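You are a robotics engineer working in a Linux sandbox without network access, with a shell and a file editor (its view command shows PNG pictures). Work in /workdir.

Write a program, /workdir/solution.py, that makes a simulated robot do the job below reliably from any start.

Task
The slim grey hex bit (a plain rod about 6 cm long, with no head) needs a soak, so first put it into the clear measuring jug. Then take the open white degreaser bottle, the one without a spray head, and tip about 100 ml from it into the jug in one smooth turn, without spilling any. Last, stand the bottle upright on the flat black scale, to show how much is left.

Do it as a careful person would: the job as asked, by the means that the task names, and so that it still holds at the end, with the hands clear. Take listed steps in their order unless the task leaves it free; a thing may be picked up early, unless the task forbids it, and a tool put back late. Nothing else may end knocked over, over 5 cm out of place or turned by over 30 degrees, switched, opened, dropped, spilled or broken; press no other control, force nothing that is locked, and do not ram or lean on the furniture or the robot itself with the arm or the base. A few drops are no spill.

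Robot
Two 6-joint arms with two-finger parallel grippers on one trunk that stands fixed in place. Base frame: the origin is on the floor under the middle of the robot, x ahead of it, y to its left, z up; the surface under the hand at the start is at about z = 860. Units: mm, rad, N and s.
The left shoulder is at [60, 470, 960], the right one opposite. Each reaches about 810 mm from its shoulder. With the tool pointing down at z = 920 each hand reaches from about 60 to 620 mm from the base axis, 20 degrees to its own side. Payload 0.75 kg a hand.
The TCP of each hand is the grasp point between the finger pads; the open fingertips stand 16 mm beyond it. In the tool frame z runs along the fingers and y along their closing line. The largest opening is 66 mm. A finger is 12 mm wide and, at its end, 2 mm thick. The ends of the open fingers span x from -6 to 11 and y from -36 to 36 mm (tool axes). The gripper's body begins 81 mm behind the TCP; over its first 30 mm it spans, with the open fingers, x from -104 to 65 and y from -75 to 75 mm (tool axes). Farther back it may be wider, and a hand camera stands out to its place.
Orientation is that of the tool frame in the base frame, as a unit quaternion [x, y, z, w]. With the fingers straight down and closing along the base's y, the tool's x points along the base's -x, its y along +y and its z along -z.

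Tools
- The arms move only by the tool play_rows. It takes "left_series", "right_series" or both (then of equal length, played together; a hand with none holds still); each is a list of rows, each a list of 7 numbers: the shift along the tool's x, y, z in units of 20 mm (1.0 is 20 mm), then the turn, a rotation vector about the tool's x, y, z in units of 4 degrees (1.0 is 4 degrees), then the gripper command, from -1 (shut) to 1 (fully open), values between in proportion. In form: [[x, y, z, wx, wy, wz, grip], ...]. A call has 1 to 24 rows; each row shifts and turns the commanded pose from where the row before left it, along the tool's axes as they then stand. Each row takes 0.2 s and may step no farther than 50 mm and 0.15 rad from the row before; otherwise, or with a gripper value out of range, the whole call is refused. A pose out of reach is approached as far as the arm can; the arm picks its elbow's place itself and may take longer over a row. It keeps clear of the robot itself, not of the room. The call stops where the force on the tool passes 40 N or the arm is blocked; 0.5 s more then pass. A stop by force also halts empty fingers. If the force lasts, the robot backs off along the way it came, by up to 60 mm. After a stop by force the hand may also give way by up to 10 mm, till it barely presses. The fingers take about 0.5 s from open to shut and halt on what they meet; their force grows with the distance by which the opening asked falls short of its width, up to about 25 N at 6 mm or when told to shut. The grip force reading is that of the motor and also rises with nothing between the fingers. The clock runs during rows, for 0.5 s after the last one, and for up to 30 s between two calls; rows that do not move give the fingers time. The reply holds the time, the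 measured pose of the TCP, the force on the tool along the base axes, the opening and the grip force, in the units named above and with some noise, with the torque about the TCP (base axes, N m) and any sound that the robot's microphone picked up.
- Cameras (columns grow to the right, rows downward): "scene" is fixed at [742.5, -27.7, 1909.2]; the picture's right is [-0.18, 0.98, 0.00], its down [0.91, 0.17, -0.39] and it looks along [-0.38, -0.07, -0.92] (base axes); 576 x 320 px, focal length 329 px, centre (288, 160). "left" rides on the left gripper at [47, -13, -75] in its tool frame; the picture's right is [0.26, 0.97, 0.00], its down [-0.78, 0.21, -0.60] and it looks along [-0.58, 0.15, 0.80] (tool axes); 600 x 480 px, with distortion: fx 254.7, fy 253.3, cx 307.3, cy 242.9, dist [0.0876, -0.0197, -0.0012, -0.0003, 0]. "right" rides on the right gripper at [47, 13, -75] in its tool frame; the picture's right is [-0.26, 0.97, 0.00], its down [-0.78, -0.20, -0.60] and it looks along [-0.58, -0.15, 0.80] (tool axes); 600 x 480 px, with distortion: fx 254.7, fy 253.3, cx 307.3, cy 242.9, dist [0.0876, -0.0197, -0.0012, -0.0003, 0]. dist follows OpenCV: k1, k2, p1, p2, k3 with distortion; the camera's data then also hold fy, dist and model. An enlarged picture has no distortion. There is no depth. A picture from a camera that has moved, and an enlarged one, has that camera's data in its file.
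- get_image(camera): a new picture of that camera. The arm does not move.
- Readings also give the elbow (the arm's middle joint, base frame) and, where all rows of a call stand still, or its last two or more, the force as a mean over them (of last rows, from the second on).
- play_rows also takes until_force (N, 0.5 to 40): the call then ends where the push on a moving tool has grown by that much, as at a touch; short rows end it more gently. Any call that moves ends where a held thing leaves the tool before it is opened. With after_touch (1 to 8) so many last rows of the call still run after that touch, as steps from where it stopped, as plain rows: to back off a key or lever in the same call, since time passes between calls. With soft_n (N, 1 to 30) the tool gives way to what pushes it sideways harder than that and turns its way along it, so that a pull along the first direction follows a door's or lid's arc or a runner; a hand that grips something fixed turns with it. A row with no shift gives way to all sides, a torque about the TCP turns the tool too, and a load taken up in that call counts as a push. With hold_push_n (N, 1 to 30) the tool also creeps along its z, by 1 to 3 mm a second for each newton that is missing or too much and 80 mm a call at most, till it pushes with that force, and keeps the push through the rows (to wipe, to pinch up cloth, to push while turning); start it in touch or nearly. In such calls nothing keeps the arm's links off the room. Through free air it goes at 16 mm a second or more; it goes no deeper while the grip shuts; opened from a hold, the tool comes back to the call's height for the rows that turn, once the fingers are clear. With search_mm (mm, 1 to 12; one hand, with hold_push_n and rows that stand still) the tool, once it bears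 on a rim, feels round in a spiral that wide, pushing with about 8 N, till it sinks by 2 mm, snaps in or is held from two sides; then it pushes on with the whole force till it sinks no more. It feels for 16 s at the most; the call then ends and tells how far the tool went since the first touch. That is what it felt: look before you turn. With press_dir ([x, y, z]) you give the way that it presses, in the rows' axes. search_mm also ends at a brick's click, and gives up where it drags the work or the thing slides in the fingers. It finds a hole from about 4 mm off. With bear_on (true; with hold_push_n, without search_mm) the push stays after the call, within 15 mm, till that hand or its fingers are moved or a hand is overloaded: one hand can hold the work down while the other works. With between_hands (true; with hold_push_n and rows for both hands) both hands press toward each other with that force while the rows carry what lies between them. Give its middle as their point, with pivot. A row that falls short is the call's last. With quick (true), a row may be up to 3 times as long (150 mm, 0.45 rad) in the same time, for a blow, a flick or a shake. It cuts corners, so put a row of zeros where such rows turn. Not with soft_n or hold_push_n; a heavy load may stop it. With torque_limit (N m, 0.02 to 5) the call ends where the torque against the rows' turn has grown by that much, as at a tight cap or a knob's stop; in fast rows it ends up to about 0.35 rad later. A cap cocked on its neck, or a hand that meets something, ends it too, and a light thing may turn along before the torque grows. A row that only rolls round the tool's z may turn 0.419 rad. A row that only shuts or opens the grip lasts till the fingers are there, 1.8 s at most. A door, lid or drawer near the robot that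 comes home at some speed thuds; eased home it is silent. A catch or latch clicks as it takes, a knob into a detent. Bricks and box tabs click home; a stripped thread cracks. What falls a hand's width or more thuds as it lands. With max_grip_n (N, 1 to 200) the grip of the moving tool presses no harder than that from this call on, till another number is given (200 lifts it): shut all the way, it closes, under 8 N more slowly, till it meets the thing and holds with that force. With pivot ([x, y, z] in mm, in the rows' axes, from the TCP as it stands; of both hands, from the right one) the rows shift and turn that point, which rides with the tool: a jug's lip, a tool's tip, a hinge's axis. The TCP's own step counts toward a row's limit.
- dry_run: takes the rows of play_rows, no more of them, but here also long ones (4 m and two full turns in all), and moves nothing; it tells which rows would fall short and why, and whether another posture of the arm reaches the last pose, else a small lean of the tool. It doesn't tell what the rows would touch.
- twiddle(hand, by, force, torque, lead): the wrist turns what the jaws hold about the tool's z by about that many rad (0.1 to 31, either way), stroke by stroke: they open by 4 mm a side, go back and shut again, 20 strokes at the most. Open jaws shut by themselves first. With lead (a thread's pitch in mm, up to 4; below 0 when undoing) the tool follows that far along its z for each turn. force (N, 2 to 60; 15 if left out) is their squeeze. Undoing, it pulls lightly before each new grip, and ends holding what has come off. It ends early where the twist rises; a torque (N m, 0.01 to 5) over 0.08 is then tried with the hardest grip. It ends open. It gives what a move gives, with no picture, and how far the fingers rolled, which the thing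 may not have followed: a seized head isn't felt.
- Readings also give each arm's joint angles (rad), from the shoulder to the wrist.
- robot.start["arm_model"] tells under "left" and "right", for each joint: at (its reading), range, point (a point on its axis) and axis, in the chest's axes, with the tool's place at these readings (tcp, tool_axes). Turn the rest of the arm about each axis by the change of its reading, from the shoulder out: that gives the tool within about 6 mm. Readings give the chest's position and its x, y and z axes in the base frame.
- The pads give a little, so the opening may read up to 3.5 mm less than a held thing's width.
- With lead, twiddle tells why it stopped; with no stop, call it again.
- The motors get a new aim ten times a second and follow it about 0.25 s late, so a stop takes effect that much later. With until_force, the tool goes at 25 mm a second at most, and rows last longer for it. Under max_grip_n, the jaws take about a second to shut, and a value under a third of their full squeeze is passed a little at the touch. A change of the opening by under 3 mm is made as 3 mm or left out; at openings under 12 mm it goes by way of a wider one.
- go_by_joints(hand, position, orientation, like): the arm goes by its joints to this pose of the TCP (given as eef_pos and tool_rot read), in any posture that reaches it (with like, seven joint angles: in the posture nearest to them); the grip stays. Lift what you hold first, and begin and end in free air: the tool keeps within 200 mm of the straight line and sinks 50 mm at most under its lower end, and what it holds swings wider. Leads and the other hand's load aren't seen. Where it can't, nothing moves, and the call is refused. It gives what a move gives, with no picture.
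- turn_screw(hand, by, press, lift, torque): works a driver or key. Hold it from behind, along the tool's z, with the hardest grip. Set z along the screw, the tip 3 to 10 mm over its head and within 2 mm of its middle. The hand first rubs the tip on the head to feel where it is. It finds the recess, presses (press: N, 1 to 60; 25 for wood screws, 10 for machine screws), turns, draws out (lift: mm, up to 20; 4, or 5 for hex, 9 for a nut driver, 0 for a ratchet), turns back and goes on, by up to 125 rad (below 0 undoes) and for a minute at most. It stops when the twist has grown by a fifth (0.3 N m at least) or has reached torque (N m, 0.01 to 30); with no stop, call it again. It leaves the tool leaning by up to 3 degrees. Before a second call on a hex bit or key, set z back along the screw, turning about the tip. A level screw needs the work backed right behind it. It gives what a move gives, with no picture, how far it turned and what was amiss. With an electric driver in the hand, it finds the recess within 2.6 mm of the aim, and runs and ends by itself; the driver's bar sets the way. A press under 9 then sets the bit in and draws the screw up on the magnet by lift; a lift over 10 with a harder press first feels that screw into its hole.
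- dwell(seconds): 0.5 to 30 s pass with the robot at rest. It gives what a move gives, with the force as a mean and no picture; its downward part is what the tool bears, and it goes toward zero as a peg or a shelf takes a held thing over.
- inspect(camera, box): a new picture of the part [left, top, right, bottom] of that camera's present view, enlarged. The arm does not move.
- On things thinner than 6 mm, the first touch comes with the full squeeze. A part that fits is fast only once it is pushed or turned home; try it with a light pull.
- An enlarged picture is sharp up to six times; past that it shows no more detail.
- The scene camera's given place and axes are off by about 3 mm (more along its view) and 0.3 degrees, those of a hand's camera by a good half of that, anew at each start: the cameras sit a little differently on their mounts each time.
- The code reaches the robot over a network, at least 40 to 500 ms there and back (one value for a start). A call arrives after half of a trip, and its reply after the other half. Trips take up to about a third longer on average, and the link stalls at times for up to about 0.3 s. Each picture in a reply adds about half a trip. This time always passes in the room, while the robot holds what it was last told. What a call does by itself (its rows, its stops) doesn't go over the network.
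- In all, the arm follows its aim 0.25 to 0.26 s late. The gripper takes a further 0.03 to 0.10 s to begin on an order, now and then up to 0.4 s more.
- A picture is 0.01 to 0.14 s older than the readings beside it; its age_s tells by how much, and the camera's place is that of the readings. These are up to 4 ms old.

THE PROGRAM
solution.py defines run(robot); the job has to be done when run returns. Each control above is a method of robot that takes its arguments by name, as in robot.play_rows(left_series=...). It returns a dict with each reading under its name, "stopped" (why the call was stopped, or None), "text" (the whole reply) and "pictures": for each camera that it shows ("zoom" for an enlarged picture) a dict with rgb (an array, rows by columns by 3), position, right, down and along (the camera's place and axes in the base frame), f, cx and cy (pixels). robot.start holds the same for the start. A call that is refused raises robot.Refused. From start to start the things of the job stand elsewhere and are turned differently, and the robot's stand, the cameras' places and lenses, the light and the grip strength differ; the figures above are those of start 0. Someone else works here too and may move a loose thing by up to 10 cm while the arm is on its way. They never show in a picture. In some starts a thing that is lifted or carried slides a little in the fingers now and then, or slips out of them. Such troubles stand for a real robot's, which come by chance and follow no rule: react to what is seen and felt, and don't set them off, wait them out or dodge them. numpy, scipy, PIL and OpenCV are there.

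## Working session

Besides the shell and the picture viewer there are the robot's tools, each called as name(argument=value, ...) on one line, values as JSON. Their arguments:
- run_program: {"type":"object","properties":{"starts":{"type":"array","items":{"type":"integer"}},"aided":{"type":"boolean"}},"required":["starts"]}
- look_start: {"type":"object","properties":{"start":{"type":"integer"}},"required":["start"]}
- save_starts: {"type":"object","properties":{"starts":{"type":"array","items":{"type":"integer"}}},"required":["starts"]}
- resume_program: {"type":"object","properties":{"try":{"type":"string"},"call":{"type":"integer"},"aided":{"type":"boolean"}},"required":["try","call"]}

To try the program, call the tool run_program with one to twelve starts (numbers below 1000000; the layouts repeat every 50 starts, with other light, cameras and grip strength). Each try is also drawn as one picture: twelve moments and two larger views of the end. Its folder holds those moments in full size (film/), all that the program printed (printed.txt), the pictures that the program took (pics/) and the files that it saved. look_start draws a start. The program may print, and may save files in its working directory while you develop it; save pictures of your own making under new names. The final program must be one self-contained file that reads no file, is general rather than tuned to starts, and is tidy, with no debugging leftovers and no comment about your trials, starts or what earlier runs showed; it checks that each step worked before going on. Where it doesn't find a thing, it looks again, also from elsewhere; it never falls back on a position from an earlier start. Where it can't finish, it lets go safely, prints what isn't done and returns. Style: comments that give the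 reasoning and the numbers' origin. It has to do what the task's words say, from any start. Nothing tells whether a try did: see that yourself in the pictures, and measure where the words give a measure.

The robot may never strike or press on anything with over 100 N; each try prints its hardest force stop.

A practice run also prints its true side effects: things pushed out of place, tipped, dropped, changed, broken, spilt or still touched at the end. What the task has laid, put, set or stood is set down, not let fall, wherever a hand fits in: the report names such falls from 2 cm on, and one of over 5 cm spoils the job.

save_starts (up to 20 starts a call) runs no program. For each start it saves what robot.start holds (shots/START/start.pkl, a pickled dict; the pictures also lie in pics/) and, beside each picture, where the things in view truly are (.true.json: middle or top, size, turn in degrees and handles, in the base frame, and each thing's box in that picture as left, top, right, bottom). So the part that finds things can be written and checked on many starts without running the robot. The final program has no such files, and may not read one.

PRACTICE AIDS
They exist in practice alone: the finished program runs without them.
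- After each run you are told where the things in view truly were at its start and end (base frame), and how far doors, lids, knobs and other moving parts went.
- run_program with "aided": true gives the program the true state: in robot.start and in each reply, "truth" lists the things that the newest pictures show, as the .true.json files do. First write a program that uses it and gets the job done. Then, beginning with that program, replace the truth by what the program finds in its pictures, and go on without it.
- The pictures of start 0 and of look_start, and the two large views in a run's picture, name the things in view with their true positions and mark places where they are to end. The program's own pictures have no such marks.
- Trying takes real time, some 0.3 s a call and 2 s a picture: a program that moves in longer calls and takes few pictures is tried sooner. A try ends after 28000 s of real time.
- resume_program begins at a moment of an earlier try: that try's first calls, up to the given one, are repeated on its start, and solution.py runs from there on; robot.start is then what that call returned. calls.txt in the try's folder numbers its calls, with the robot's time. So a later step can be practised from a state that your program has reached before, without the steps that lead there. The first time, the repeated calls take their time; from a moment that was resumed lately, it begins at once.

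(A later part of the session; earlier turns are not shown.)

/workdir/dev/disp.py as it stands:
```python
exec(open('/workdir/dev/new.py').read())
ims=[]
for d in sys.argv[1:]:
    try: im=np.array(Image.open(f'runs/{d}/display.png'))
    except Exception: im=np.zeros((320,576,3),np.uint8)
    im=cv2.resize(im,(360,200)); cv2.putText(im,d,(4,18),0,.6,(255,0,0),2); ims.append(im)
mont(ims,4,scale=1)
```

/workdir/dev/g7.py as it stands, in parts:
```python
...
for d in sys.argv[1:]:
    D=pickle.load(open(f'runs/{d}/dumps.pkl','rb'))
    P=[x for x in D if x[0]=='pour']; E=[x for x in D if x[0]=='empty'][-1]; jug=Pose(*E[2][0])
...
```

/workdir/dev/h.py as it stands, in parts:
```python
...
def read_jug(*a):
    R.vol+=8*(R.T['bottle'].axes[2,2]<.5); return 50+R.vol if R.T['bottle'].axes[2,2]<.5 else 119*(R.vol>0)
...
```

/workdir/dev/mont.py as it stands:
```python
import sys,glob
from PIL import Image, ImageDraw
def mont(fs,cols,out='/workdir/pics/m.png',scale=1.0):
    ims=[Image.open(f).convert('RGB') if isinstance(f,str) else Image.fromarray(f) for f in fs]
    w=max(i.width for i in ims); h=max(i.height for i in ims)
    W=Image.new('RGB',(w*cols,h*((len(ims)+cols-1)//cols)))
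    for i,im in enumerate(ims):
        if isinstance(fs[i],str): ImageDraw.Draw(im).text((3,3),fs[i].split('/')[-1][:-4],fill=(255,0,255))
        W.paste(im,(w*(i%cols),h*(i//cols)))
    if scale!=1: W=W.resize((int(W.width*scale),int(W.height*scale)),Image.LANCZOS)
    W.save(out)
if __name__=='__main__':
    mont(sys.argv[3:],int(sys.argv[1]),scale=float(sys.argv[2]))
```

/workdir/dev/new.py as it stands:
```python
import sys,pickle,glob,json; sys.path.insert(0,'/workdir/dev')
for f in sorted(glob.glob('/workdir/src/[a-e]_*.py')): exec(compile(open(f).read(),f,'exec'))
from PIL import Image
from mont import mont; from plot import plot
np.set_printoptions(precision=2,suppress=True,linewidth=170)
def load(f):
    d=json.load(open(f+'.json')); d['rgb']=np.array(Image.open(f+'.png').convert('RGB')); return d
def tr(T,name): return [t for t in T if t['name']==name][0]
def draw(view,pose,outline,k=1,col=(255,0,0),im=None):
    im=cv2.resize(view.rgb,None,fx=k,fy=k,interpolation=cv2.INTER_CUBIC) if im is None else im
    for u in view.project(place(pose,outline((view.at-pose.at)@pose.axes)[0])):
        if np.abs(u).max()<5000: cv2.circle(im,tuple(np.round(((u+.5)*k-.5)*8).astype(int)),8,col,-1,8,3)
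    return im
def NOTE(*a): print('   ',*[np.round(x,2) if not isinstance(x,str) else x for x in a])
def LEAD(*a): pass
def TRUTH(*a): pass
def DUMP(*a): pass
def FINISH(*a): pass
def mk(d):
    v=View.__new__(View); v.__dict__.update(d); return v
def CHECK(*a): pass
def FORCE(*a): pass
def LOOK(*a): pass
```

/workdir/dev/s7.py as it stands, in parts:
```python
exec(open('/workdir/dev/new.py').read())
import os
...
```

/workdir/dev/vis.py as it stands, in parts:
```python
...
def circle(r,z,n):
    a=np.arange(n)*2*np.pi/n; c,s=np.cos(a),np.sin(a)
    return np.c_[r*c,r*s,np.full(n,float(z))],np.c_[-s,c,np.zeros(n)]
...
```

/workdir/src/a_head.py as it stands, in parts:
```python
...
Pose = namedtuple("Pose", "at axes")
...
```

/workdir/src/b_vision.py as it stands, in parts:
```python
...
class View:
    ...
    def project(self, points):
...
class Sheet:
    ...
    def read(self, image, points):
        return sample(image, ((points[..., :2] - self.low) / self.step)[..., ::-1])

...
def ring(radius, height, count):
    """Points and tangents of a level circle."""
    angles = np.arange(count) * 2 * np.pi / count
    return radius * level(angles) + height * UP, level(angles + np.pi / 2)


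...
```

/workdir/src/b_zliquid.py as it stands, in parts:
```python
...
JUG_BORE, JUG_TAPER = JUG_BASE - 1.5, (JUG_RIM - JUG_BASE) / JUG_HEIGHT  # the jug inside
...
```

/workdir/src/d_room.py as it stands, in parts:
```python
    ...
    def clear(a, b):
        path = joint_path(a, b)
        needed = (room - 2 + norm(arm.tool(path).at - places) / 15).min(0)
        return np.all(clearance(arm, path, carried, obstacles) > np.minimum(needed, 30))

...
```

run_program(starts=[2,150,164,252,267,103,160,218], aided=true)

```text
start 2: the program ran to its end; ended at 194 s after 134 calls; force stops 0; side effects: none; picture: runs/028_start2/film.png
truly, at the start (base frame, mm): long hex bit middle [306.0, -50.0, 865.0], turned -90.0 degrees; jug top [362.0, 194.0, 864.0], turned -74.0 degrees; degreaser bottle middle [303.0, -129.0, 954.0], turned -87.0 degrees; measuring jug middle [366.0, 180.0, 932.0], turned -74.0 degrees; kitchen scale pan top [588.0, 50.0, 878.0], turned -90.0 degrees; paint brush middle [505.0, -560.0, 868.0], turned -86.0 degrees; grease tin middle [535.0, -360.0, 871.0], turned -90.0 degrees; brake lever arm middle [474.0, 257.0, 867.0], turned to -0.0 degrees (shut 0.0, open 32.0); brake lever screw middle [473.0, 319.0, 881.0], turned to 0.0 degrees (shut -720.0, open 760.0); brake lever middle [488.0, 323.0, 868.0], turned -165.0 degrees; spare seat post middle [588.0, -654.0, 874.0], turned -90.0 degrees; sanding block middle [550.0, -240.0, 875.0], turned 0.0 degrees; bike bottle cap middle [700.0, -650.0, 1065.0], turned -82.0 degrees
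truly, at the end (base frame, mm): long hex bit middle [368.0, 196.0, 869.0], turned -128.0 degrees; jug top [362.0, 194.0, 864.0], turned -74.0 degrees; degreaser bottle middle [571.0, 36.0, 972.0], turned -89.0 degrees; measuring jug middle [366.0, 180.0, 932.0], turned -74.0 degrees; brake lever screw middle [473.0, 319.0, 881.0], turned to 0.0 degrees (shut -720.0, open 760.0); handlebar stem middle [536.0, 494.0, 880.0], turned -78.0 degrees; paint brush middle [505.0, -560.0, 868.0], turned -86.0 degrees; brake lever middle [488.0, 323.0, 868.0], turned -165.0 degrees; grease tin middle [535.0, -360.0, 871.0], turned -90.0 degrees; brake lever arm middle [474.0, 257.0, 867.0], turned to -0.0 degrees (shut 0.0, open 32.0); sponge middle [300.0, 800.0, 876.0]; spare crank arm middle [621.0, 464.0, 870.0], turned -96.0 degrees; rag drawer middle [391.0, -510.0, 734.0], slid to 0.0 (shut 0.0, open 340.0)
truly, parts that move: brake lever arm turns from 0 (shut) to 32 (open) degrees: -0 at the start, -0 to -0 on the way, -0 at the end; brake lever screw turns from -720 (shut) to 760 (open) degrees: 0 at the start, 0 to 0 on the way, 0 at the end; stem bolt turns from -720 (shut) to 760 (open) degrees: 0 at the start, 0 to 0 on the way, 0 at the end; rack clamp bolt turns from -720 (shut) to 760 (open) degrees: 0 at the start, 0 to 0 on the way, 0 at the end; kitchen scale tare button slides from 0 (shut) to 2 (open) mm: -0 at the start, -0 to -0 on the way, -0 at the end; rear lamp button slides from 0 (shut) to 2 (open) mm: -0 at the start, -0 to -0 on the way, -0 at the end; front lamp button slides from 0 (shut) to 2 (open) mm: -0 at the start, -0 to -0 on the way, -0 at the end; crank bolt turns from -720 (shut) to 760 (open) degrees: 0 at the start, 0 to 0 on the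 way, 0 at the end
Done, with 94 ml in the jug.

start 150: the program ran to its end; ended at 253 s after 203 calls; force stops 0; side effects: none; picture: runs/028_start150/film.png
truly, at the start (base frame, mm): long hex bit middle [356.0, -50.0, 865.0], turned -90.0 degrees; jug top [368.0, 158.0, 864.0], turned 102.0 degrees; degreaser bottle middle [476.0, -136.0, 954.0], turned -154.0 degrees; measuring jug middle [365.0, 172.0, 932.0], turned 102.0 degrees; kitchen scale pan top [638.0, 50.0, 878.0], turned -90.0 degrees; stem bolt middle [599.0, 433.0, 905.0], turned to 0.0 degrees (shut -720.0, open 760.0); paint brush middle [555.0, -560.0, 868.0], turned -86.0 degrees; handlebar stem middle [586.0, 494.0, 880.0], turned -78.0 degrees; brake lever middle [538.0, 323.0, 868.0], turned -165.0 degrees; grease tin middle [585.0, -360.0, 871.0], turned -90.0 degrees; brake lever arm middle [524.0, 257.0, 867.0], turned to -0.0 degrees (shut 0.0, open 32.0); sponge middle [350.0, 800.0, 876.0]; rag drawer middle [441.0, -510.0, 734.0], slid to 0.0 (shut 0.0, open 340.0)
truly, at the end (base frame, mm): jug top [368.0, 158.0, 864.0], turned 102.0 degrees; degreaser bottle middle [625.0, 62.0, 972.0], turned -104.0 degrees; measuring jug middle [365.0, 172.0, 932.0], turned 102.0 degrees; brake lever middle [538.0, 323.0, 868.0], turned -165.0 degrees; paint brush middle [555.0, -560.0, 868.0], turned -86.0 degrees; handlebar stem middle [586.0, 494.0, 880.0], turned -78.0 degrees; brake lever arm middle [524.0, 257.0, 867.0], turned to -0.0 degrees (shut 0.0, open 32.0); grease tin middle [585.0, -360.0, 871.0], turned -90.0 degrees; sponge middle [350.0, 800.0, 876.0]
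truly, parts that move: stem bolt turns from -720 (shut) to 760 (open) degrees: 0 at the start, 0 to 0 on the way, 0 at the end; brake lever arm turns from 0 (shut) to 32 (open) degrees: -0 at the start, -0 to -0 on the way, -0 at the end; rag drawer slides from 0 (shut) to 340 (open) mm: 0 at the start, 0 to 0 on the way, 0 at the end; brake lever screw turns from -720 (shut) to 760 (open) degrees: 0 at the start, 0 to 0 on the way, 0 at the end; kitchen scale tare button slides from 0 (shut) to 2 (open) mm: -0 at the start, -0 to -0 on the way, -0 at the end; rack clamp bolt turns from -720 (shut) to 760 (open) degrees: 0 at the start, 0 to 0 on the way, 0 at the end; rear lamp button slides from 0 (shut) to 2 (open) mm: -0 at the start, -0 to -0 on the way, -0 at the end; crank bolt turns from -720 (shut) to 760 (open) degrees: 0 at the start, 0 to 0 on the way, 0 at the end
Done, with 98 ml in the jug.

start 164: the program ran to its end; ended at 198 s after 149 calls; force stops 0; side effects: none; picture: runs/028_start164/film.png
truly, at the start (base frame, mm): long hex bit middle [306.0, -150.0, 865.0], turned -90.0 degrees; jug top [310.0, 45.0, 864.0], turned -18.0 degrees; degreaser bottle middle [422.0, -200.0, 954.0], turned -156.0 degrees; measuring jug middle [324.0, 40.0, 932.0], turned -18.0 degrees; kitchen scale pan top [588.0, -50.0, 878.0], turned -90.0 degrees; sponge middle [300.0, 700.0, 876.0]; handlebar stem middle [536.0, 394.0, 880.0], turned -78.0 degrees; kitchen scale tare button middle [484.0, -105.0, 879.0], slid to -0.0 (shut 0.0, open 2.0); greasy sprocket middle [540.0, 600.0, 863.0], turned -90.0 degrees; brake lever screw middle [473.0, 219.0, 881.0], turned to 0.0 degrees (shut -720.0, open 760.0); cleaning brush middle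 [545.0, -240.0, 877.0], turned -5.0 degrees; brake lever middle [488.0, 223.0, 868.0], turned -165.0 degrees; crank bolt middle [629.0, 444.0, 880.0], turned to 0.0 degrees (shut -720.0, open 760.0); spare crank arm middle [621.0, 363.0, 870.0], turned -96.0 degrees; sanding block middle [550.0, -340.0, 875.0], turned 0.0 degrees
truly, at the end (base frame, mm): long hex bit middle [310.0, 42.0, 869.0], turned -27.0 degrees; jug top [310.0, 45.0, 864.0], turned -18.0 degrees; degreaser bottle middle [590.0, -54.0, 972.0], turned -153.0 degrees; measuring jug middle [324.0, 40.0, 932.0], turned -18.0 degrees; kitchen scale pan top [588.0, -50.0, 878.0], turned -90.0 degrees; sponge middle [300.0, 700.0, 876.0]; grease tin middle [535.0, -460.0, 871.0], turned -90.0 degrees; handlebar stem middle [536.0, 394.0, 880.0], turned -78.0 degrees; paint brush middle [505.0, -660.0, 868.0], turned -86.0 degrees; sanding block middle [550.0, -340.0, 875.0], turned 0.0 degrees; greasy sprocket middle [540.0, 600.0, 863.0], turned -90.0 degrees; brake lever middle [488.0, 223.0, 868.0], turned -165.0 degrees; cleaning brush middle [545.0, -240.0, 877.0], turned -5.0 degrees; spare crank arm middle [621.0, 363.0, 870.0], turned -96.0 degrees
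truly, parts that move: kitchen scale tare button slides from 0 (shut) to 2 (open) mm: -0 at the start, -0 to -0 on the way, -0 at the end; brake lever screw turns from -720 (shut) to 760 (open) degrees: 0 at the start, 0 to 0 on the way, 0 at the end; crank bolt turns from -720 (shut) to 760 (open) degrees: 0 at the start, 0 to 0 on the way, 0 at the end; stem bolt turns from -720 (shut) to 760 (open) degrees: 0 at the start, 0 to 0 on the way, 0 at the end; brake lever arm turns from 0 (shut) to 32 (open) degrees: -0 at the start, -0 to -0 on the way, -0 at the end; rack clamp bolt turns from -720 (shut) to 760 (open) degrees: 0 at the start, 0 to 0 on the way, 0 at the end; front lamp button slides from 0 (shut) to 2 (open) mm: -0 at the start, -0 to -0 on the way, -0 at the end; rear lamp button slides from 0 (shut) to 2 (open) mm: -0 at the start, -0 to -0 on the way, -0 at the end
Done, with 92 ml in the jug.

start 252: the program ran to its end; ended at 255 s after 123 calls; force stops 0; side effects: none; picture: runs/028_start252/film.png
truly, at the start (base frame, mm): long hex bit middle [306.0, -50.0, 865.0], turned -90.0 degrees; jug top [362.0, 194.0, 864.0], turned -74.0 degrees; degreaser bottle middle [303.0, -129.0, 954.0], turned -87.0 degrees; measuring jug middle [366.0, 180.0, 932.0], turned -74.0 degrees; kitchen scale pan top [588.0, 50.0, 878.0], turned -90.0 degrees; paint brush middle [505.0, -560.0, 868.0], turned -86.0 degrees; grease tin middle [535.0, -360.0, 871.0], turned -90.0 degrees; brake lever arm middle [474.0, 257.0, 867.0], turned to -0.0 degrees (shut 0.0, open 32.0); brake lever screw middle [473.0, 319.0, 881.0], turned to 0.0 degrees (shut -720.0, open 760.0); spare seat post middle [588.0, -654.0, 874.0], turned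 -90.0 degrees; kitchen scale tare button middle [484.0, -5.0, 879.0], slid to -0.0 (shut 0.0, open 2.0); sanding block middle [550.0, -240.0, 875.0], turned 0.0 degrees; bike bottle cap middle [700.0, -650.0, 1065.0], turned -82.0 degrees
truly, at the end (base frame, mm): long hex bit middle [364.0, 193.0, 869.0], turned -135.0 degrees; jug top [362.0, 194.0, 864.0], turned -74.0 degrees; degreaser bottle middle [576.0, 39.0, 972.0], turned -89.0 degrees; measuring jug middle [366.0, 180.0, 932.0], turned -74.0 degrees; brake lever screw middle [473.0, 319.0, 881.0], turned to 0.0 degrees (shut -720.0, open 760.0); handlebar stem middle [536.0, 494.0, 880.0], turned -78.0 degrees; paint brush middle [505.0, -560.0, 868.0], turned -86.0 degrees; brake lever middle [488.0, 323.0, 868.0], turned -165.0 degrees; grease tin middle [535.0, -360.0, 871.0], turned -90.0 degrees; brake lever arm middle [474.0, 257.0, 867.0], turned to -0.0 degrees (shut 0.0, open 32.0); sponge middle [300.0, 800.0, 876.0]; spare crank arm middle [621.0, 464.0, 870.0], turned -96.0 degrees; sanding block middle [550.0, -240.0, 875.0], turned 0.0 degrees; greasy sprocket middle [540.0, 700.0, 863.0], turned -90.0 degrees; spare seat post middle [588.0, -654.0, 874.0], turned -90.0 degrees
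truly, parts that move: brake lever arm turns from 0 (shut) to 32 (open) degrees: -0 at the start, -0 to -0 on the way, -0 at the end; brake lever screw turns from -720 (shut) to 760 (open) degrees: 0 at the start, 0 to 0 on the way, 0 at the end; kitchen scale tare button slides from 0 (shut) to 2 (open) mm: -0 at the start, -0 to -0 on the way, -0 at the end; stem bolt turns from -720 (shut) to 760 (open) degrees: 0 at the start, 0 to 0 on the way, 0 at the end; rack clamp bolt turns from -720 (shut) to 760 (open) degrees: 0 at the start, 0 to 0 on the way, 0 at the end; rear lamp button slides from 0 (shut) to 2 (open) mm: -0 at the start, -0 to -0 on the way, -0 at the end; front lamp button slides from 0 (shut) to 2 (open) mm: -0 at the start, -0 to -0 on the way, -0 at the end; crank bolt turns from -720 (shut) to 760 (open) degrees: 0 at the start, 0 to 0 on the way, 0 at the end
Done, with 104 ml in the jug.

start 267: the program ran to its end; ended at 204 s after 139 calls; force stops 0; side effects: none; picture: runs/028_start267/film.png
truly, at the start (base frame, mm): long hex bit middle [356.0, 0.0, 865.0], turned -90.0 degrees; jug top [312.0, 198.0, 864.0], turned -54.0 degrees; degreaser bottle middle [446.0, -83.0, 954.0], turned 81.0 degrees; measuring jug middle [321.0, 186.0, 932.0], turned -54.0 degrees; kitchen scale pan top [638.0, 100.0, 878.0], turned -90.0 degrees; brake lever screw middle [523.0, 369.0, 881.0], turned to 0.0 degrees (shut -720.0, open 760.0); brake lever middle [538.0, 373.0, 868.0], turned -165.0 degrees; paint brush middle [555.0, -510.0, 868.0], turned -86.0 degrees; stem bolt middle [599.0, 483.0, 905.0], turned to 0.0 degrees (shut -720.0, open 760.0); brake lever arm middle [524.0, 307.0, 867.0], turned to -0.0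 degrees (shut 0.0, open 32.0); handlebar stem middle [586.0, 544.0, 880.0], turned -78.0 degrees; grease tin middle [585.0, -310.0, 871.0], turned -90.0 degrees; rag drawer middle [441.0, -460.0, 734.0], slid to 0.0 (shut 0.0, open 340.0)
truly, at the end (base frame, mm): jug top [312.0, 198.0, 864.0], turned -54.0 degrees; degreaser bottle middle [637.0, 101.0, 972.0], turned 114.0 degrees; measuring jug middle [321.0, 186.0, 932.0], turned -54.0 degrees; brake lever middle [538.0, 373.0, 868.0], turned -165.0 degrees; paint brush middle [555.0, -510.0, 868.0], turned -86.0 degrees; brake lever arm middle [524.0, 307.0, 867.0], turned to -0.0 degrees (shut 0.0, open 32.0); handlebar stem middle [586.0, 544.0, 880.0], turned -78.0 degrees; grease tin middle [585.0, -310.0, 871.0], turned -90.0 degrees; rag drawer middle [441.0, -460.0, 734.0], slid to 0.0 (shut 0.0, open 340.0)
truly, parts that move: brake lever screw turns from -720 (shut) to 760 (open) degrees: 0 at the start, 0 to 0 on the way, 0 at the end; stem bolt turns from -720 (shut) to 760 (open) degrees: 0 at the start, 0 to 0 on the way, 0 at the end; brake lever arm turns from 0 (shut) to 32 (open) degrees: -0 at the start, -0 to -0 on the way, -0 at the end; rag drawer slides from 0 (shut) to 340 (open) mm: 0 at the start, 0 to 0 on the way, 0 at the end; kitchen scale tare button slides from 0 (shut) to 2 (open) mm: -0 at the start, -0 to -0 on the way, -0 at the end; rack clamp bolt turns from -720 (shut) to 760 (open) degrees: 0 at the start, 0 to 0 on the way, 0 at the end; rear lamp button slides from 0 (shut) to 2 (open) mm: -0 at the start, -0 to -0 on the way, -0 at the end; front lamp button slides from 0 (shut) to 2 (open) mm: -0 at the start, -0 to -0 on the way, -0 at the end
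Done, with 102 ml in the jug.

start 103: the program ran to its end; ended at 216 s after 157 calls; force stops 0; side effects: none; picture: runs/028_start103/film.png
truly, at the start (base frame, mm): long hex bit middle [306.0, 50.0, 865.0], turned -90.0 degrees; jug top [297.0, 216.0, 864.0], turned -147.0 degrees; degreaser bottle middle [313.0, -65.0, 954.0], turned -136.0 degrees; measuring jug middle [285.0, 208.0, 932.0], turned -147.0 degrees; kitchen scale pan top [588.0, 150.0, 878.0], turned -90.0 degrees; paint brush middle [505.0, -460.0, 868.0], turned -86.0 degrees; brake lever arm middle [474.0, 357.0, 867.0], turned to -0.0 degrees (shut 0.0, open 32.0); brake lever screw middle [473.0, 419.0, 881.0], turned to 0.0 degrees (shut -720.0, open 760.0); spare seat post middle [588.0, -554.0, 874.0], turned -90.0 degrees; brake lever middle [488.0, 423.0, 868.0], turned -165.0 degrees; bike bottle cap middle [700.0, -550.0, 1065.0], turned -82.0 degrees; grease tin middle [535.0, -260.0, 871.0], turned -90.0 degrees
truly, at the end (base frame, mm): jug top [297.0, 216.0, 864.0], turned -147.0 degrees; degreaser bottle middle [587.0, 148.0, 972.0], turned -69.0 degrees; measuring jug middle [285.0, 208.0, 932.0], turned -147.0 degrees; brake lever middle [488.0, 423.0, 868.0], turned -165.0 degrees; paint brush middle [505.0, -460.0, 868.0], turned -86.0 degrees; brake lever arm middle [474.0, 357.0, 867.0], turned to -0.0 degrees (shut 0.0, open 32.0); handlebar stem middle [536.0, 594.0, 880.0], turned -78.0 degrees; spare seat post middle [588.0, -554.0, 874.0], turned -90.0 degrees; bike bottle cap middle [700.0, -550.0, 1065.0], turned -82.0 degrees; rack clamp middle [599.0, 383.0, 867.0], turned -60.0 degrees; grease tin middle [535.0, -260.0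, 871.0], turned -90.0 degrees; spare crank arm middle [621.0, 564.0, 870.0], turned -96.0 degrees
truly, parts that move: brake lever arm turns from 0 (shut) to 32 (open) degrees: -0 at the start, -0 to -0 on the way, -0 at the end; brake lever screw turns from -720 (shut) to 760 (open) degrees: 0 at the start, 0 to 0 on the way, 0 at the end; rack clamp bolt turns from -720 (shut) to 760 (open) degrees: 0 at the start, 0 to 0 on the way, 0 at the end; stem bolt turns from -720 (shut) to 760 (open) degrees: 0 at the start, 0 to 0 on the way, 0 at the end; kitchen scale tare button slides from 0 (shut) to 2 (open) mm: -0 at the start, -0 to -0 on the way, -0 at the end; rear lamp button slides from 0 (shut) to 2 (open) mm: -0 at the start, -0 to -0 on the way, -0 at the end; front lamp button slides from 0 (shut) to 2 (open) mm: -0 at the start, -0 to -0 on the way, -0 at the end
Done, with 91 ml in the jug.

start 160: the program ran to its end; ended at 433 s after 333 calls; force stops 0; side effects: none; picture: runs/028_start160/film.png
truly, at the start (base frame, mm): long hex bit middle [306.0, -50.0, 865.0], turned -90.0 degrees; jug top [323.0, 206.0, 864.0], turned -128.0 degrees; degreaser bottle middle [412.0, -109.0, 954.0], turned -41.0 degrees; measuring jug middle [314.0, 194.0, 932.0], turned -128.0 degrees; kitchen scale pan top [588.0, 50.0, 878.0], turned -90.0 degrees; paint brush middle [505.0, -560.0, 868.0], turned -86.0 degrees; grease tin middle [535.0, -360.0, 871.0], turned -90.0 degrees; brake lever arm middle [474.0, 257.0, 867.0], turned to -0.0 degrees (shut 0.0, open 32.0); brake lever screw middle [473.0, 319.0, 881.0], turned to 0.0 degrees (shut -720.0, open 760.0); brake lever middle [488.0, 323.0, 868.0], turned -165.0 degrees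; spare seat post middle [588.0, -654.0, 874.0], turned -90.0 degrees; sanding block middle [550.0, -240.0, 875.0], turned 0.0 degrees; kitchen scale tare button middle [484.0, -5.0, 879.0], slid to -0.0 (shut 0.0, open 2.0); bike bottle cap middle [700.0, -650.0, 1065.0], turned -82.0 degrees
truly, at the end (base frame, mm): jug top [323.0, 206.0, 864.0], turned -128.0 degrees; degreaser bottle middle [592.0, 51.0, 972.0], turned -27.0 degrees; measuring jug middle [314.0, 195.0, 932.0], turned -128.0 degrees; paint brush middle [505.0, -560.0, 868.0], turned -86.0 degrees; handlebar stem middle [536.0, 494.0, 880.0], turned -78.0 degrees; brake lever middle [488.0, 323.0, 868.0], turned -165.0 degrees; grease tin middle [535.0, -360.0, 871.0], turned -90.0 degrees; brake lever arm middle [474.0, 257.0, 867.0], turned to -0.0 degrees (shut 0.0, open 32.0); spare crank arm middle [621.0, 464.0, 870.0], turned -96.0 degrees; spare seat post middle [588.0, -654.0, 874.0], turned -90.0 degrees
truly, parts that move: brake lever arm turns from 0 (shut) to 32 (open) degrees: -0 at the start, -0 to -0 on the way, -0 at the end; brake lever screw turns from -720 (shut) to 760 (open) degrees: 0 at the start, 0 to 0 on the way, 0 at the end; kitchen scale tare button slides from 0 (shut) to 2 (open) mm: -0 at the start, -0 to -0 on the way, -0 at the end; stem bolt turns from -720 (shut) to 760 (open) degrees: 0 at the start, 0 to 0 on the way, 0 at the end; rack clamp bolt turns from -720 (shut) to 760 (open) degrees: 0 at the start, 0 to 0 on the way, 0 at the end; rear lamp button slides from 0 (shut) to 2 (open) mm: -0 at the start, -0 to -0 on the way, -0 at the end; front lamp button slides from 0 (shut) to 2 (open) mm: -0 at the start, -0 to -0 on the way, -0 at the end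; crank bolt turns from -720 (shut) to 760 (open) degrees: 0 at the start, 0 to 0 on the way, 0 at the end
Attempt 1: the bottle has slid in the fingers
Attempt 2: the bottle has slid in the fingers
Attempt 3: too little has run into the jug
Done, with 93 ml in the jug.

start 218: the program ran to its end; ended at 264 s after 177 calls; force stops 0; side effects: none; picture: runs/028_start218/film.png
truly, at the start (base frame, mm): long hex bit middle [356.0, -50.0, 865.0], turned -90.0 degrees; jug top [424.0, 88.0, 864.0], turned -93.0 degrees; degreaser bottle middle [473.0, -148.0, 954.0], turned -1.0 degrees; measuring jug middle [423.0, 73.0, 932.0], turned -93.0 degrees; kitchen scale pan top [638.0, 50.0, 878.0], turned -90.0 degrees; brake lever screw middle [523.0, 319.0, 881.0], turned to 0.0 degrees (shut -720.0, open 760.0); stem bolt middle [599.0, 433.0, 905.0], turned to 0.0 degrees (shut -720.0, open 760.0); paint brush middle [555.0, -560.0, 868.0], turned -86.0 degrees; brake lever middle [538.0, 323.0, 868.0], turned -165.0 degrees; handlebar stem middle [586.0, 494.0, 880.0], turned -78.0 degrees; grease tin middle [585.0, -360.0, 871.0], turned -90.0 degrees; brake lever arm middle [524.0, 257.0, 867.0], turned to -0.0 degrees (shut 0.0, open 32.0); sponge middle [350.0, 800.0, 876.0]; rag drawer middle [441.0, -510.0, 734.0], slid to 0.0 (shut 0.0, open 340.0)
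truly, at the end (base frame, mm): jug top [424.0, 88.0, 864.0], turned -93.0 degrees; degreaser bottle middle [621.0, 64.0, 972.0], turned 36.0 degrees; measuring jug middle [423.0, 73.0, 932.0], turned -93.0 degrees; paint brush middle [555.0, -560.0, 868.0], turned -86.0 degrees; brake lever middle [538.0, 323.0, 868.0], turned -165.0 degrees; handlebar stem middle [586.0, 494.0, 880.0], turned -78.0 degrees; brake lever arm middle [524.0, 257.0, 867.0], turned to -0.0 degrees (shut 0.0, open 32.0); grease tin middle [585.0, -360.0, 871.0], turned -90.0 degrees
truly, parts that move: brake lever screw turns from -720 (shut) to 760 (open) degrees: 0 at the start, 0 to 0 on the way, 0 at the end; stem bolt turns from -720 (shut) to 760 (open) degrees: 0 at the start, 0 to 0 on the way, 0 at the end; brake lever arm turns from 0 (shut) to 32 (open) degrees: -0 at the start, -0 to -0 on the way, -0 at the end; rag drawer slides from 0 (shut) to 340 (open) mm: 0 at the start, 0 to 0 on the way, 0 at the end; kitchen scale tare button slides from 0 (shut) to 2 (open) mm: -0 at the start, -0 to -0 on the way, -0 at the end; rack clamp bolt turns from -720 (shut) to 760 (open) degrees: 0 at the start, 0 to 0 on the way, 0 at the end; front lamp button slides from 0 (shut) to 2 (open) mm: -0 at the start, -0 to -0 on the way, -0 at the end; rear lamp button slides from 0 (shut) to 2 (open) mm: -0 at the start, -0 to -0 on the way, -0 at the end
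Done, with 106 ml in the jug.
```

```bash
cd /workdir && cat > dev/ps.sh <<'EOF'
#!/bin/bash
for d in "$@"; do echo "== $d"; grep -E "^(tilt [5-9]|tilt 1|volume|estimate|poured|right after|   truth tipped|fill|TROUBLE|take|neck off|caution 0)" /workdir/runs/$d/log.txt | sed -e "s/.*'tilt': \([0-9.]*\).*/TT \1/" -e 's/^\(tilt [0-9.]* [0-9.]*\).*/\1/' -e 's/^\(fill [0-9.]* [0-9.]*\).*/\1/' -e 's/^take bottle \([a-z]* [-0-9.]* [0-9.]*\).*/take \1/' | awk '/^TT/{if(!n++)printf "%s | ",$0; next} /^estimate/{printf "(%.0f/%.0f) ",$2,$3; lag=$5; due=$4; next} /^volume/{printf "%.0f ",$2; next} /^poured/{printf "lag %s due %s %s | ",lag,due,$0; n=0; next} /TROUBLE/{printf "\n   %s\n   ",substr($0,1,120); next} {printf "%s | ",$0} END{print ""}'; done
EOF
R=$(ls runs | grep ^028_); bash dev/ps.sh $R; python3 dev/disp.py $R
```

```text
== 028_start103
fill 65.0 0.06 | take left -62.0 0.0 | neck off -2.45 10.26 27.4 | tilt 94.5 92.72 | (34/27) 48 TT 93 | (33/24) 55 (37/23) 52 (38/22) 48 (38/20) tilt 93.58 94.56 | 76 (68/23) 77 (71/22) 82 (75/21) 84 (79/20) 88 (82/20) 86 (85/19) 91 (88/18) 93 (91/17) 91 (93/17) 97 (96/16) right after 110.01 | lag 0.1 due -0.03 poured 91.14 | 
== 028_start150
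fill 65.0 0.05 | take right -25.0 0.0 | neck off -0.71 11.74 26.9 | tilt 94.5 93.55 | (42/30) 43 TT 94 | (35/24) 58 (41/24) 57 (44/23) 56 (47/22) 62 (50/21) 62 (52/20) 66 (55/19) 69 (59/18) 70 (61/18) 69 (63/17) 70 (65/16) 71 (67/15) 76 (69/15) 78 (72/14) 76 (73/13) 76 (74/13) 81 (77/12) 82 (79/12) 81 (80/11) 87 (82/11) 82 (83/11) 83 (84/10) 87 (86/10) 89 (88/10) 91 (90/9) 87 (91/9) 93 (93/9) 95 (94/8) 90 (95/8) 96 (97/8) right after 116.73 | lag 0.12 due 0.09 poured 97.88 | take left -48.0 0.2 | 
== 028_start160
fill 65.5 0.06 | take left 25.0 0.0 | neck off -2.9 11.6 27.4 | 
   TROUBLE Trouble('the bottle has slid in the fingers')
   take left 25.0 0.0 | 
   TROUBLE Trouble('the bottle has slid in the fingers')
   take left 25.0 0.0 | neck off -1.47 11.37 27.2 | tilt 94.4 93.9 | (47/32) 34 TT 92 | (33/23) 28 (30/20) tilt 94.76 94.99 | 60 (58/19) 61 (61/18) 70 (66/17) 68 (69/17) 68 (72/16) 73 (75/15) 76 (78/15) 75 (80/14) 78 (82/14) 75 (84/13) 79 (86/13) 80 (88/12) 79 (89/12) 88 (92/11) 82 (93/11) 83 (94/10) 82 (95/10) 88 (97/10) right after 93.13 | lag 0.12 due 0.02 poured 73.01 | 
   TROUBLE Trouble('too little has run into the jug')
   fill 40.0 0.07 | take left -25.0 0.0 | 
== 028_start164
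fill 65.0 0.06 | take right -25.0 0.0 | neck off 0.71 14.24 26.9 | tilt 94.5 93.69 | (43/31) 42 TT 93 | (36/24) 45 (37/23) 50 (40/21) 47 (41/20) 50 (42/19) tilt 94.55 94.76 | 74 (69/18) 74 (72/17) 77 (75/16) 76 (78/16) 77 (79/15) 81 (82/14) 83 (84/14) 83 (86/13) 85 (88/13) 84 (90/12) 85 (91/12) 87 (93/11) 88 (94/11) 87 (95/10) 92 (97/10) right after 110.83 | lag 0.12 due -0.01 poured 92.03 | 
== 028_start2
fill 65.0 0.06 | take right -25.0 0.0 | neck off 1.21 13.02 27.6 | tilt 94.5 93.35 | (39/30) 0 TT 93 | (17/15) tilt 94.21 95.05 | 67 (57/23) 73 (66/24) 69 (71/23) 70 (74/22) 76 (78/22) 80 (82/21) 79 (85/20) 79 (87/19) 79 (89/19) 85 (92/18) 83 (94/17) right after 113.08 | lag 0.09 due 0.05 poured 94.28 | 
== 028_start218
fill 65.5 0.06 | take right -25.0 0.0 | neck off 0.27 12.13 27.0 | tilt 94.4 93.73 | (47/30) 57 TT 94 | (49/26) 84 (65/26) 71 (68/23) 71 (70/20) 75 (73/18) 74 (74/16) 78 (76/15) 83 (79/14) 86 (82/13) 86 (84/12) 90 (87/11) 91 (89/10) 95 (91/9) 95 (93/9) 99 (96/8) right after 125.5 | lag 0.22 due 0.2 poured 106.27 | take left -18.0 0.2 | 
== 028_start252
fill 65.0 0.05 | take right -25.0 0.0 | neck off -0.04 13.48 27.7 | tilt 94.5 93.87 | (56/26) 72 TT 94 | (73/19) 74 (80/14) 85 (88/11) 95 (96/9) right after 106.97 | lag 0.69 due 0.09 poured 104.48 | 
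== 028_start267
fill 66.0 0.06 | take left -35.0 0.0 | neck off 0.87 10.66 27.4 | tilt 94.3 93.04 | (39/29) 46 TT 93 | (36/24) 55 (41/23) 54 (43/21) 50 (44/19) 55 (46/18) tilt 93.9 94.28 | 76 (71/17) 82 (77/17) 85 (81/16) 85 (84/15) 90 (88/14) 93 (92/14) 94 (95/13) right after 101.63 | lag 0.15 due 0.07 poured 102.32 | 
```

View /workdir/pics/m.png

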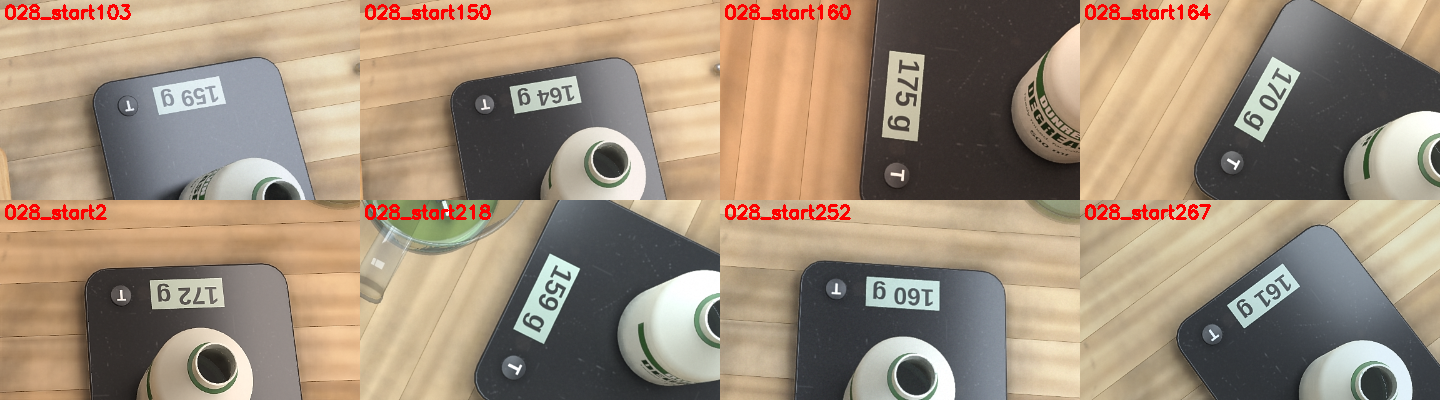

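```bash
cd /workdir && cat > dev/g12.py <<'EOF'
exec(open('/workdir/dev/new.py').read())
L=[]
def NOTE(*a): L.append(a)
ims=[]
for d in sys.argv[1:]:
    D=pickle.load(open(f'runs/{d}/dumps.pkl','rb'))
    P=[x for x in D if x[0]=='pour']; E=[x for x in D if x[0]=='empty'][-1]; jug=Pose(*E[2][0])
    for x in (P[0],P[-3],P[-1]):
        v=mk(x[1]); im=v.rgb.copy(); L.clear(); r=read_jug(v,jug)
        if r:
            f=L[-1][1]; dep=r*1000/np.pi/47.8**2
            for z,c in((f,(255,0,0)),(f+dep,(0,0,255))):
                for u in v.project(jug.at+ring(JUG_BORE+JUG_TAPER*z,z,40)[0]): cv2.circle(im,tuple(np.round(u).astype(int)),2,c,-1)
        if v.axes[2,1]>0: im=np.ascontiguousarray(im[::-1,::-1])
        im=np.ascontiguousarray(im[100:]); cv2.putText(im,f'{d[4:]} {r:.0f} '+' '.join(f'{q:.2f}' for q in L[-1][1:]),(10,30),0,.8,(255,0,0),2); ims.append(im)
mont(ims,3,scale=0.8)
EOF
python3 dev/g12.py 028_start103 028_start160 028_start2
```

```text
(no output)
```

View /workdir/pics/m.png

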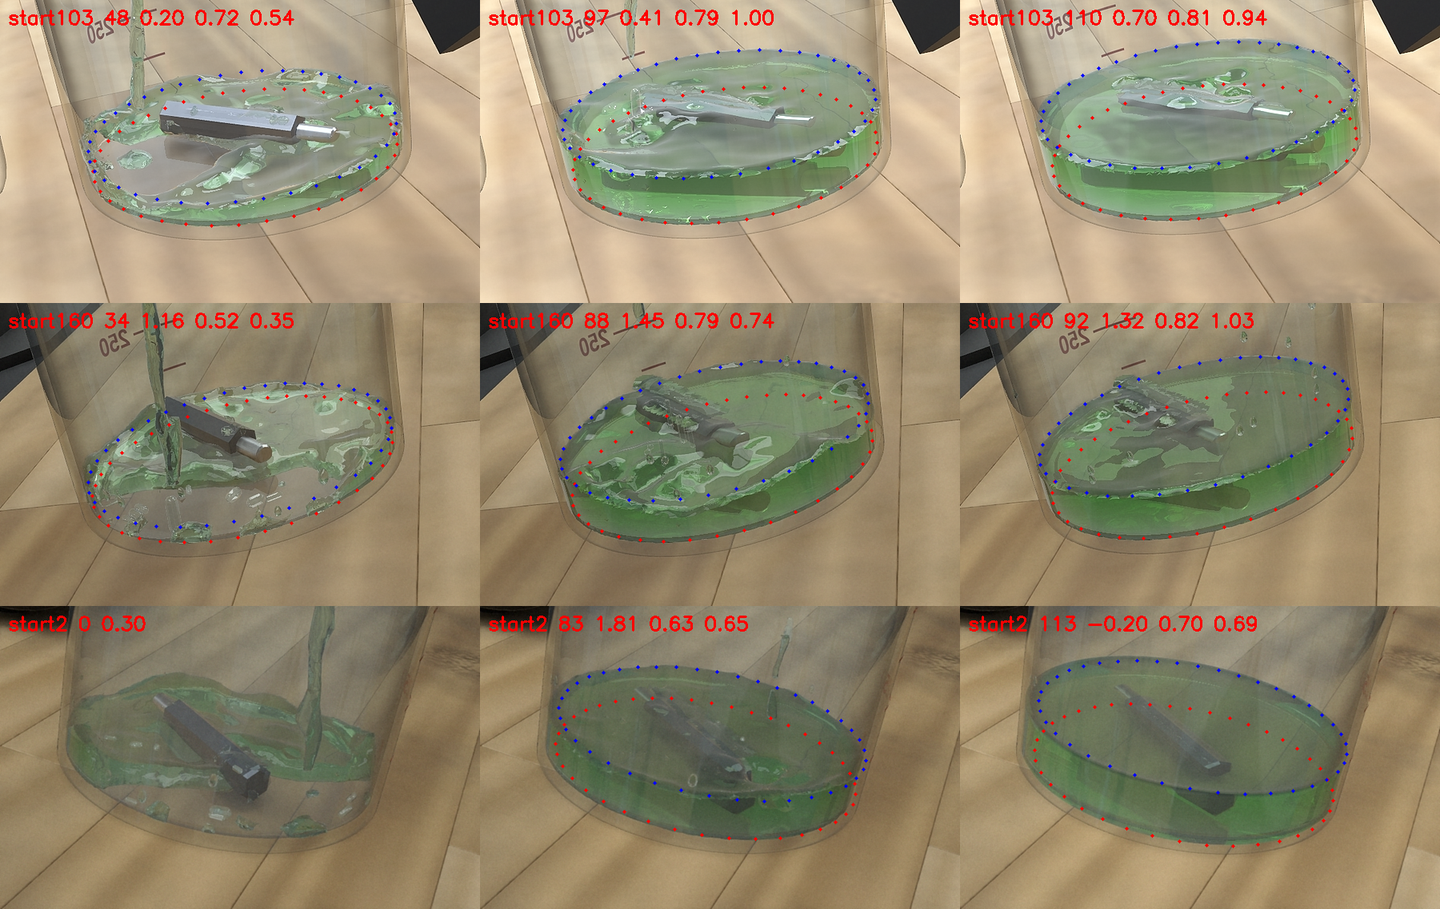

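```bash
cd /workdir; ls; ls src dev; wc -l src/*.py; cat dev/mk.sh; cat src/a_head.py
```

```text
__pycache__
dev
pics
runs
shots
solution.py
src
src_bak_020
src_bak_022
start0
tab.py
dev:
base.py
dbg.py
disp.py
e1.py
g.py
g10.py
g11.py
g12.py
g2.py
g3.py
g4.py
g5.py
g6.py
g7.py
g8.py
g9.py
grid.py
h.py
h2.py
hA.txt
hB.txt
hh.sh
k1.py
k2.py
k3.py
k4.py
layouts.pkl
lg.sh
lib0.py
mk.sh
mont.py
new.py
overviews.pkl
plot.py
pours.pkl
prof.py
prof2.py
ps.sh
reg.py
s1.py
s2.py
s3.py
s4.py
s4.txt
s5.py
s6.py
s7.py
short.sh
sum.sh
t.py
t2.py
vis.py
x1.py
x2.py
x3.py
x30.py
x4.py

src:
a_head.py
b_vision.py
b_zliquid.py
c_arm.py
d_room.py
e_job.py
f_run.py
    77 src/a_head.py
   524 src/b_vision.py
   114 src/b_zliquid.py
   215 src/c_arm.py
   368 src/d_room.py
   659 src/e_job.py
    21 src/f_run.py
  1978 total
#!/bin/bash
cd /workdir; cat src/[a-f]_*.py dev/dbg.py "$@" > solution.py; python3 -m py_compile solution.py
"""Put the hex bit into the jug, pour 100 ml of degreaser on it, stand the bottle on the scale.

Units: mm, ml, s, and rad unless a name or comment says degrees. Places are in the base frame as
the fixed scene camera sees it. The joint readings miss the true hand by degrees, so each hand is
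located in that same frame by matching the wood grain in its own picture with a map of the bench.
"""
import copy
import itertools
import time
from collections import namedtuple

import cv2
import numpy as np
from scipy.interpolate import RegularGridInterpolator
from scipy.ndimage import correlate1d, gaussian_filter1d
from scipy.optimize import least_squares
from scipy.spatial import cKDTree
from scipy.spatial.transform import Rotation

BENCH = 860.0  # height of the bench top, from the robot's description
UP = np.array([0.0, 0.0, 1.0])

# A place and the three axes (columns) of a thing or a tool; both may carry leading array axes.
Pose = namedtuple("Pose", "at axes")


class Trouble(Exception):
    """A step did not work out; the job looks again and repeats it."""


def norm(v):
    return np.linalg.norm(v, axis=-1)


def unit(v):
    return v / (norm(v)[..., None] + 1e-12)


def turn(vector):
    """The rotation matrices of rotation vectors."""
    vector = np.asarray(vector, float)
    return Rotation.from_rotvec(vector.reshape(-1, 3)).as_matrix().reshape(vector.shape + (3,))


def turn_of(matrix):
    """The rotation vectors of rotation matrices."""
    return Rotation.from_matrix(matrix.reshape(-1, 3, 3)).as_rotvec().reshape(matrix.shape[:-1])


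def about(axis, angle):
    """Rotations about the x (0), y (1) or z (2) axis."""
    return turn(np.multiply.outer(angle, np.eye(3)[axis]))


def place(pose, points):
    """Points given in a pose's own axes, in the base frame."""
    return np.asarray(pose.at)[..., None, :] + points @ np.swapaxes(pose.axes, -1, -2)


def standing(x, y, heading=0.0):
    """The pose of a thing that rests on the bench."""
    return Pose(np.array([x, y, BENCH]), about(2, heading))


def heading_of(vector):
    return np.arctan2(vector[..., 1], vector[..., 0])


def tilt_of(pose):
    return np.arctan2(norm(pose.axes[:2, 2]), pose.axes[2, 2])


def level(heading):
    """The level unit vector with that heading."""
    return np.stack([np.cos(heading), np.sin(heading), np.zeros(np.shape(heading))], -1)
```

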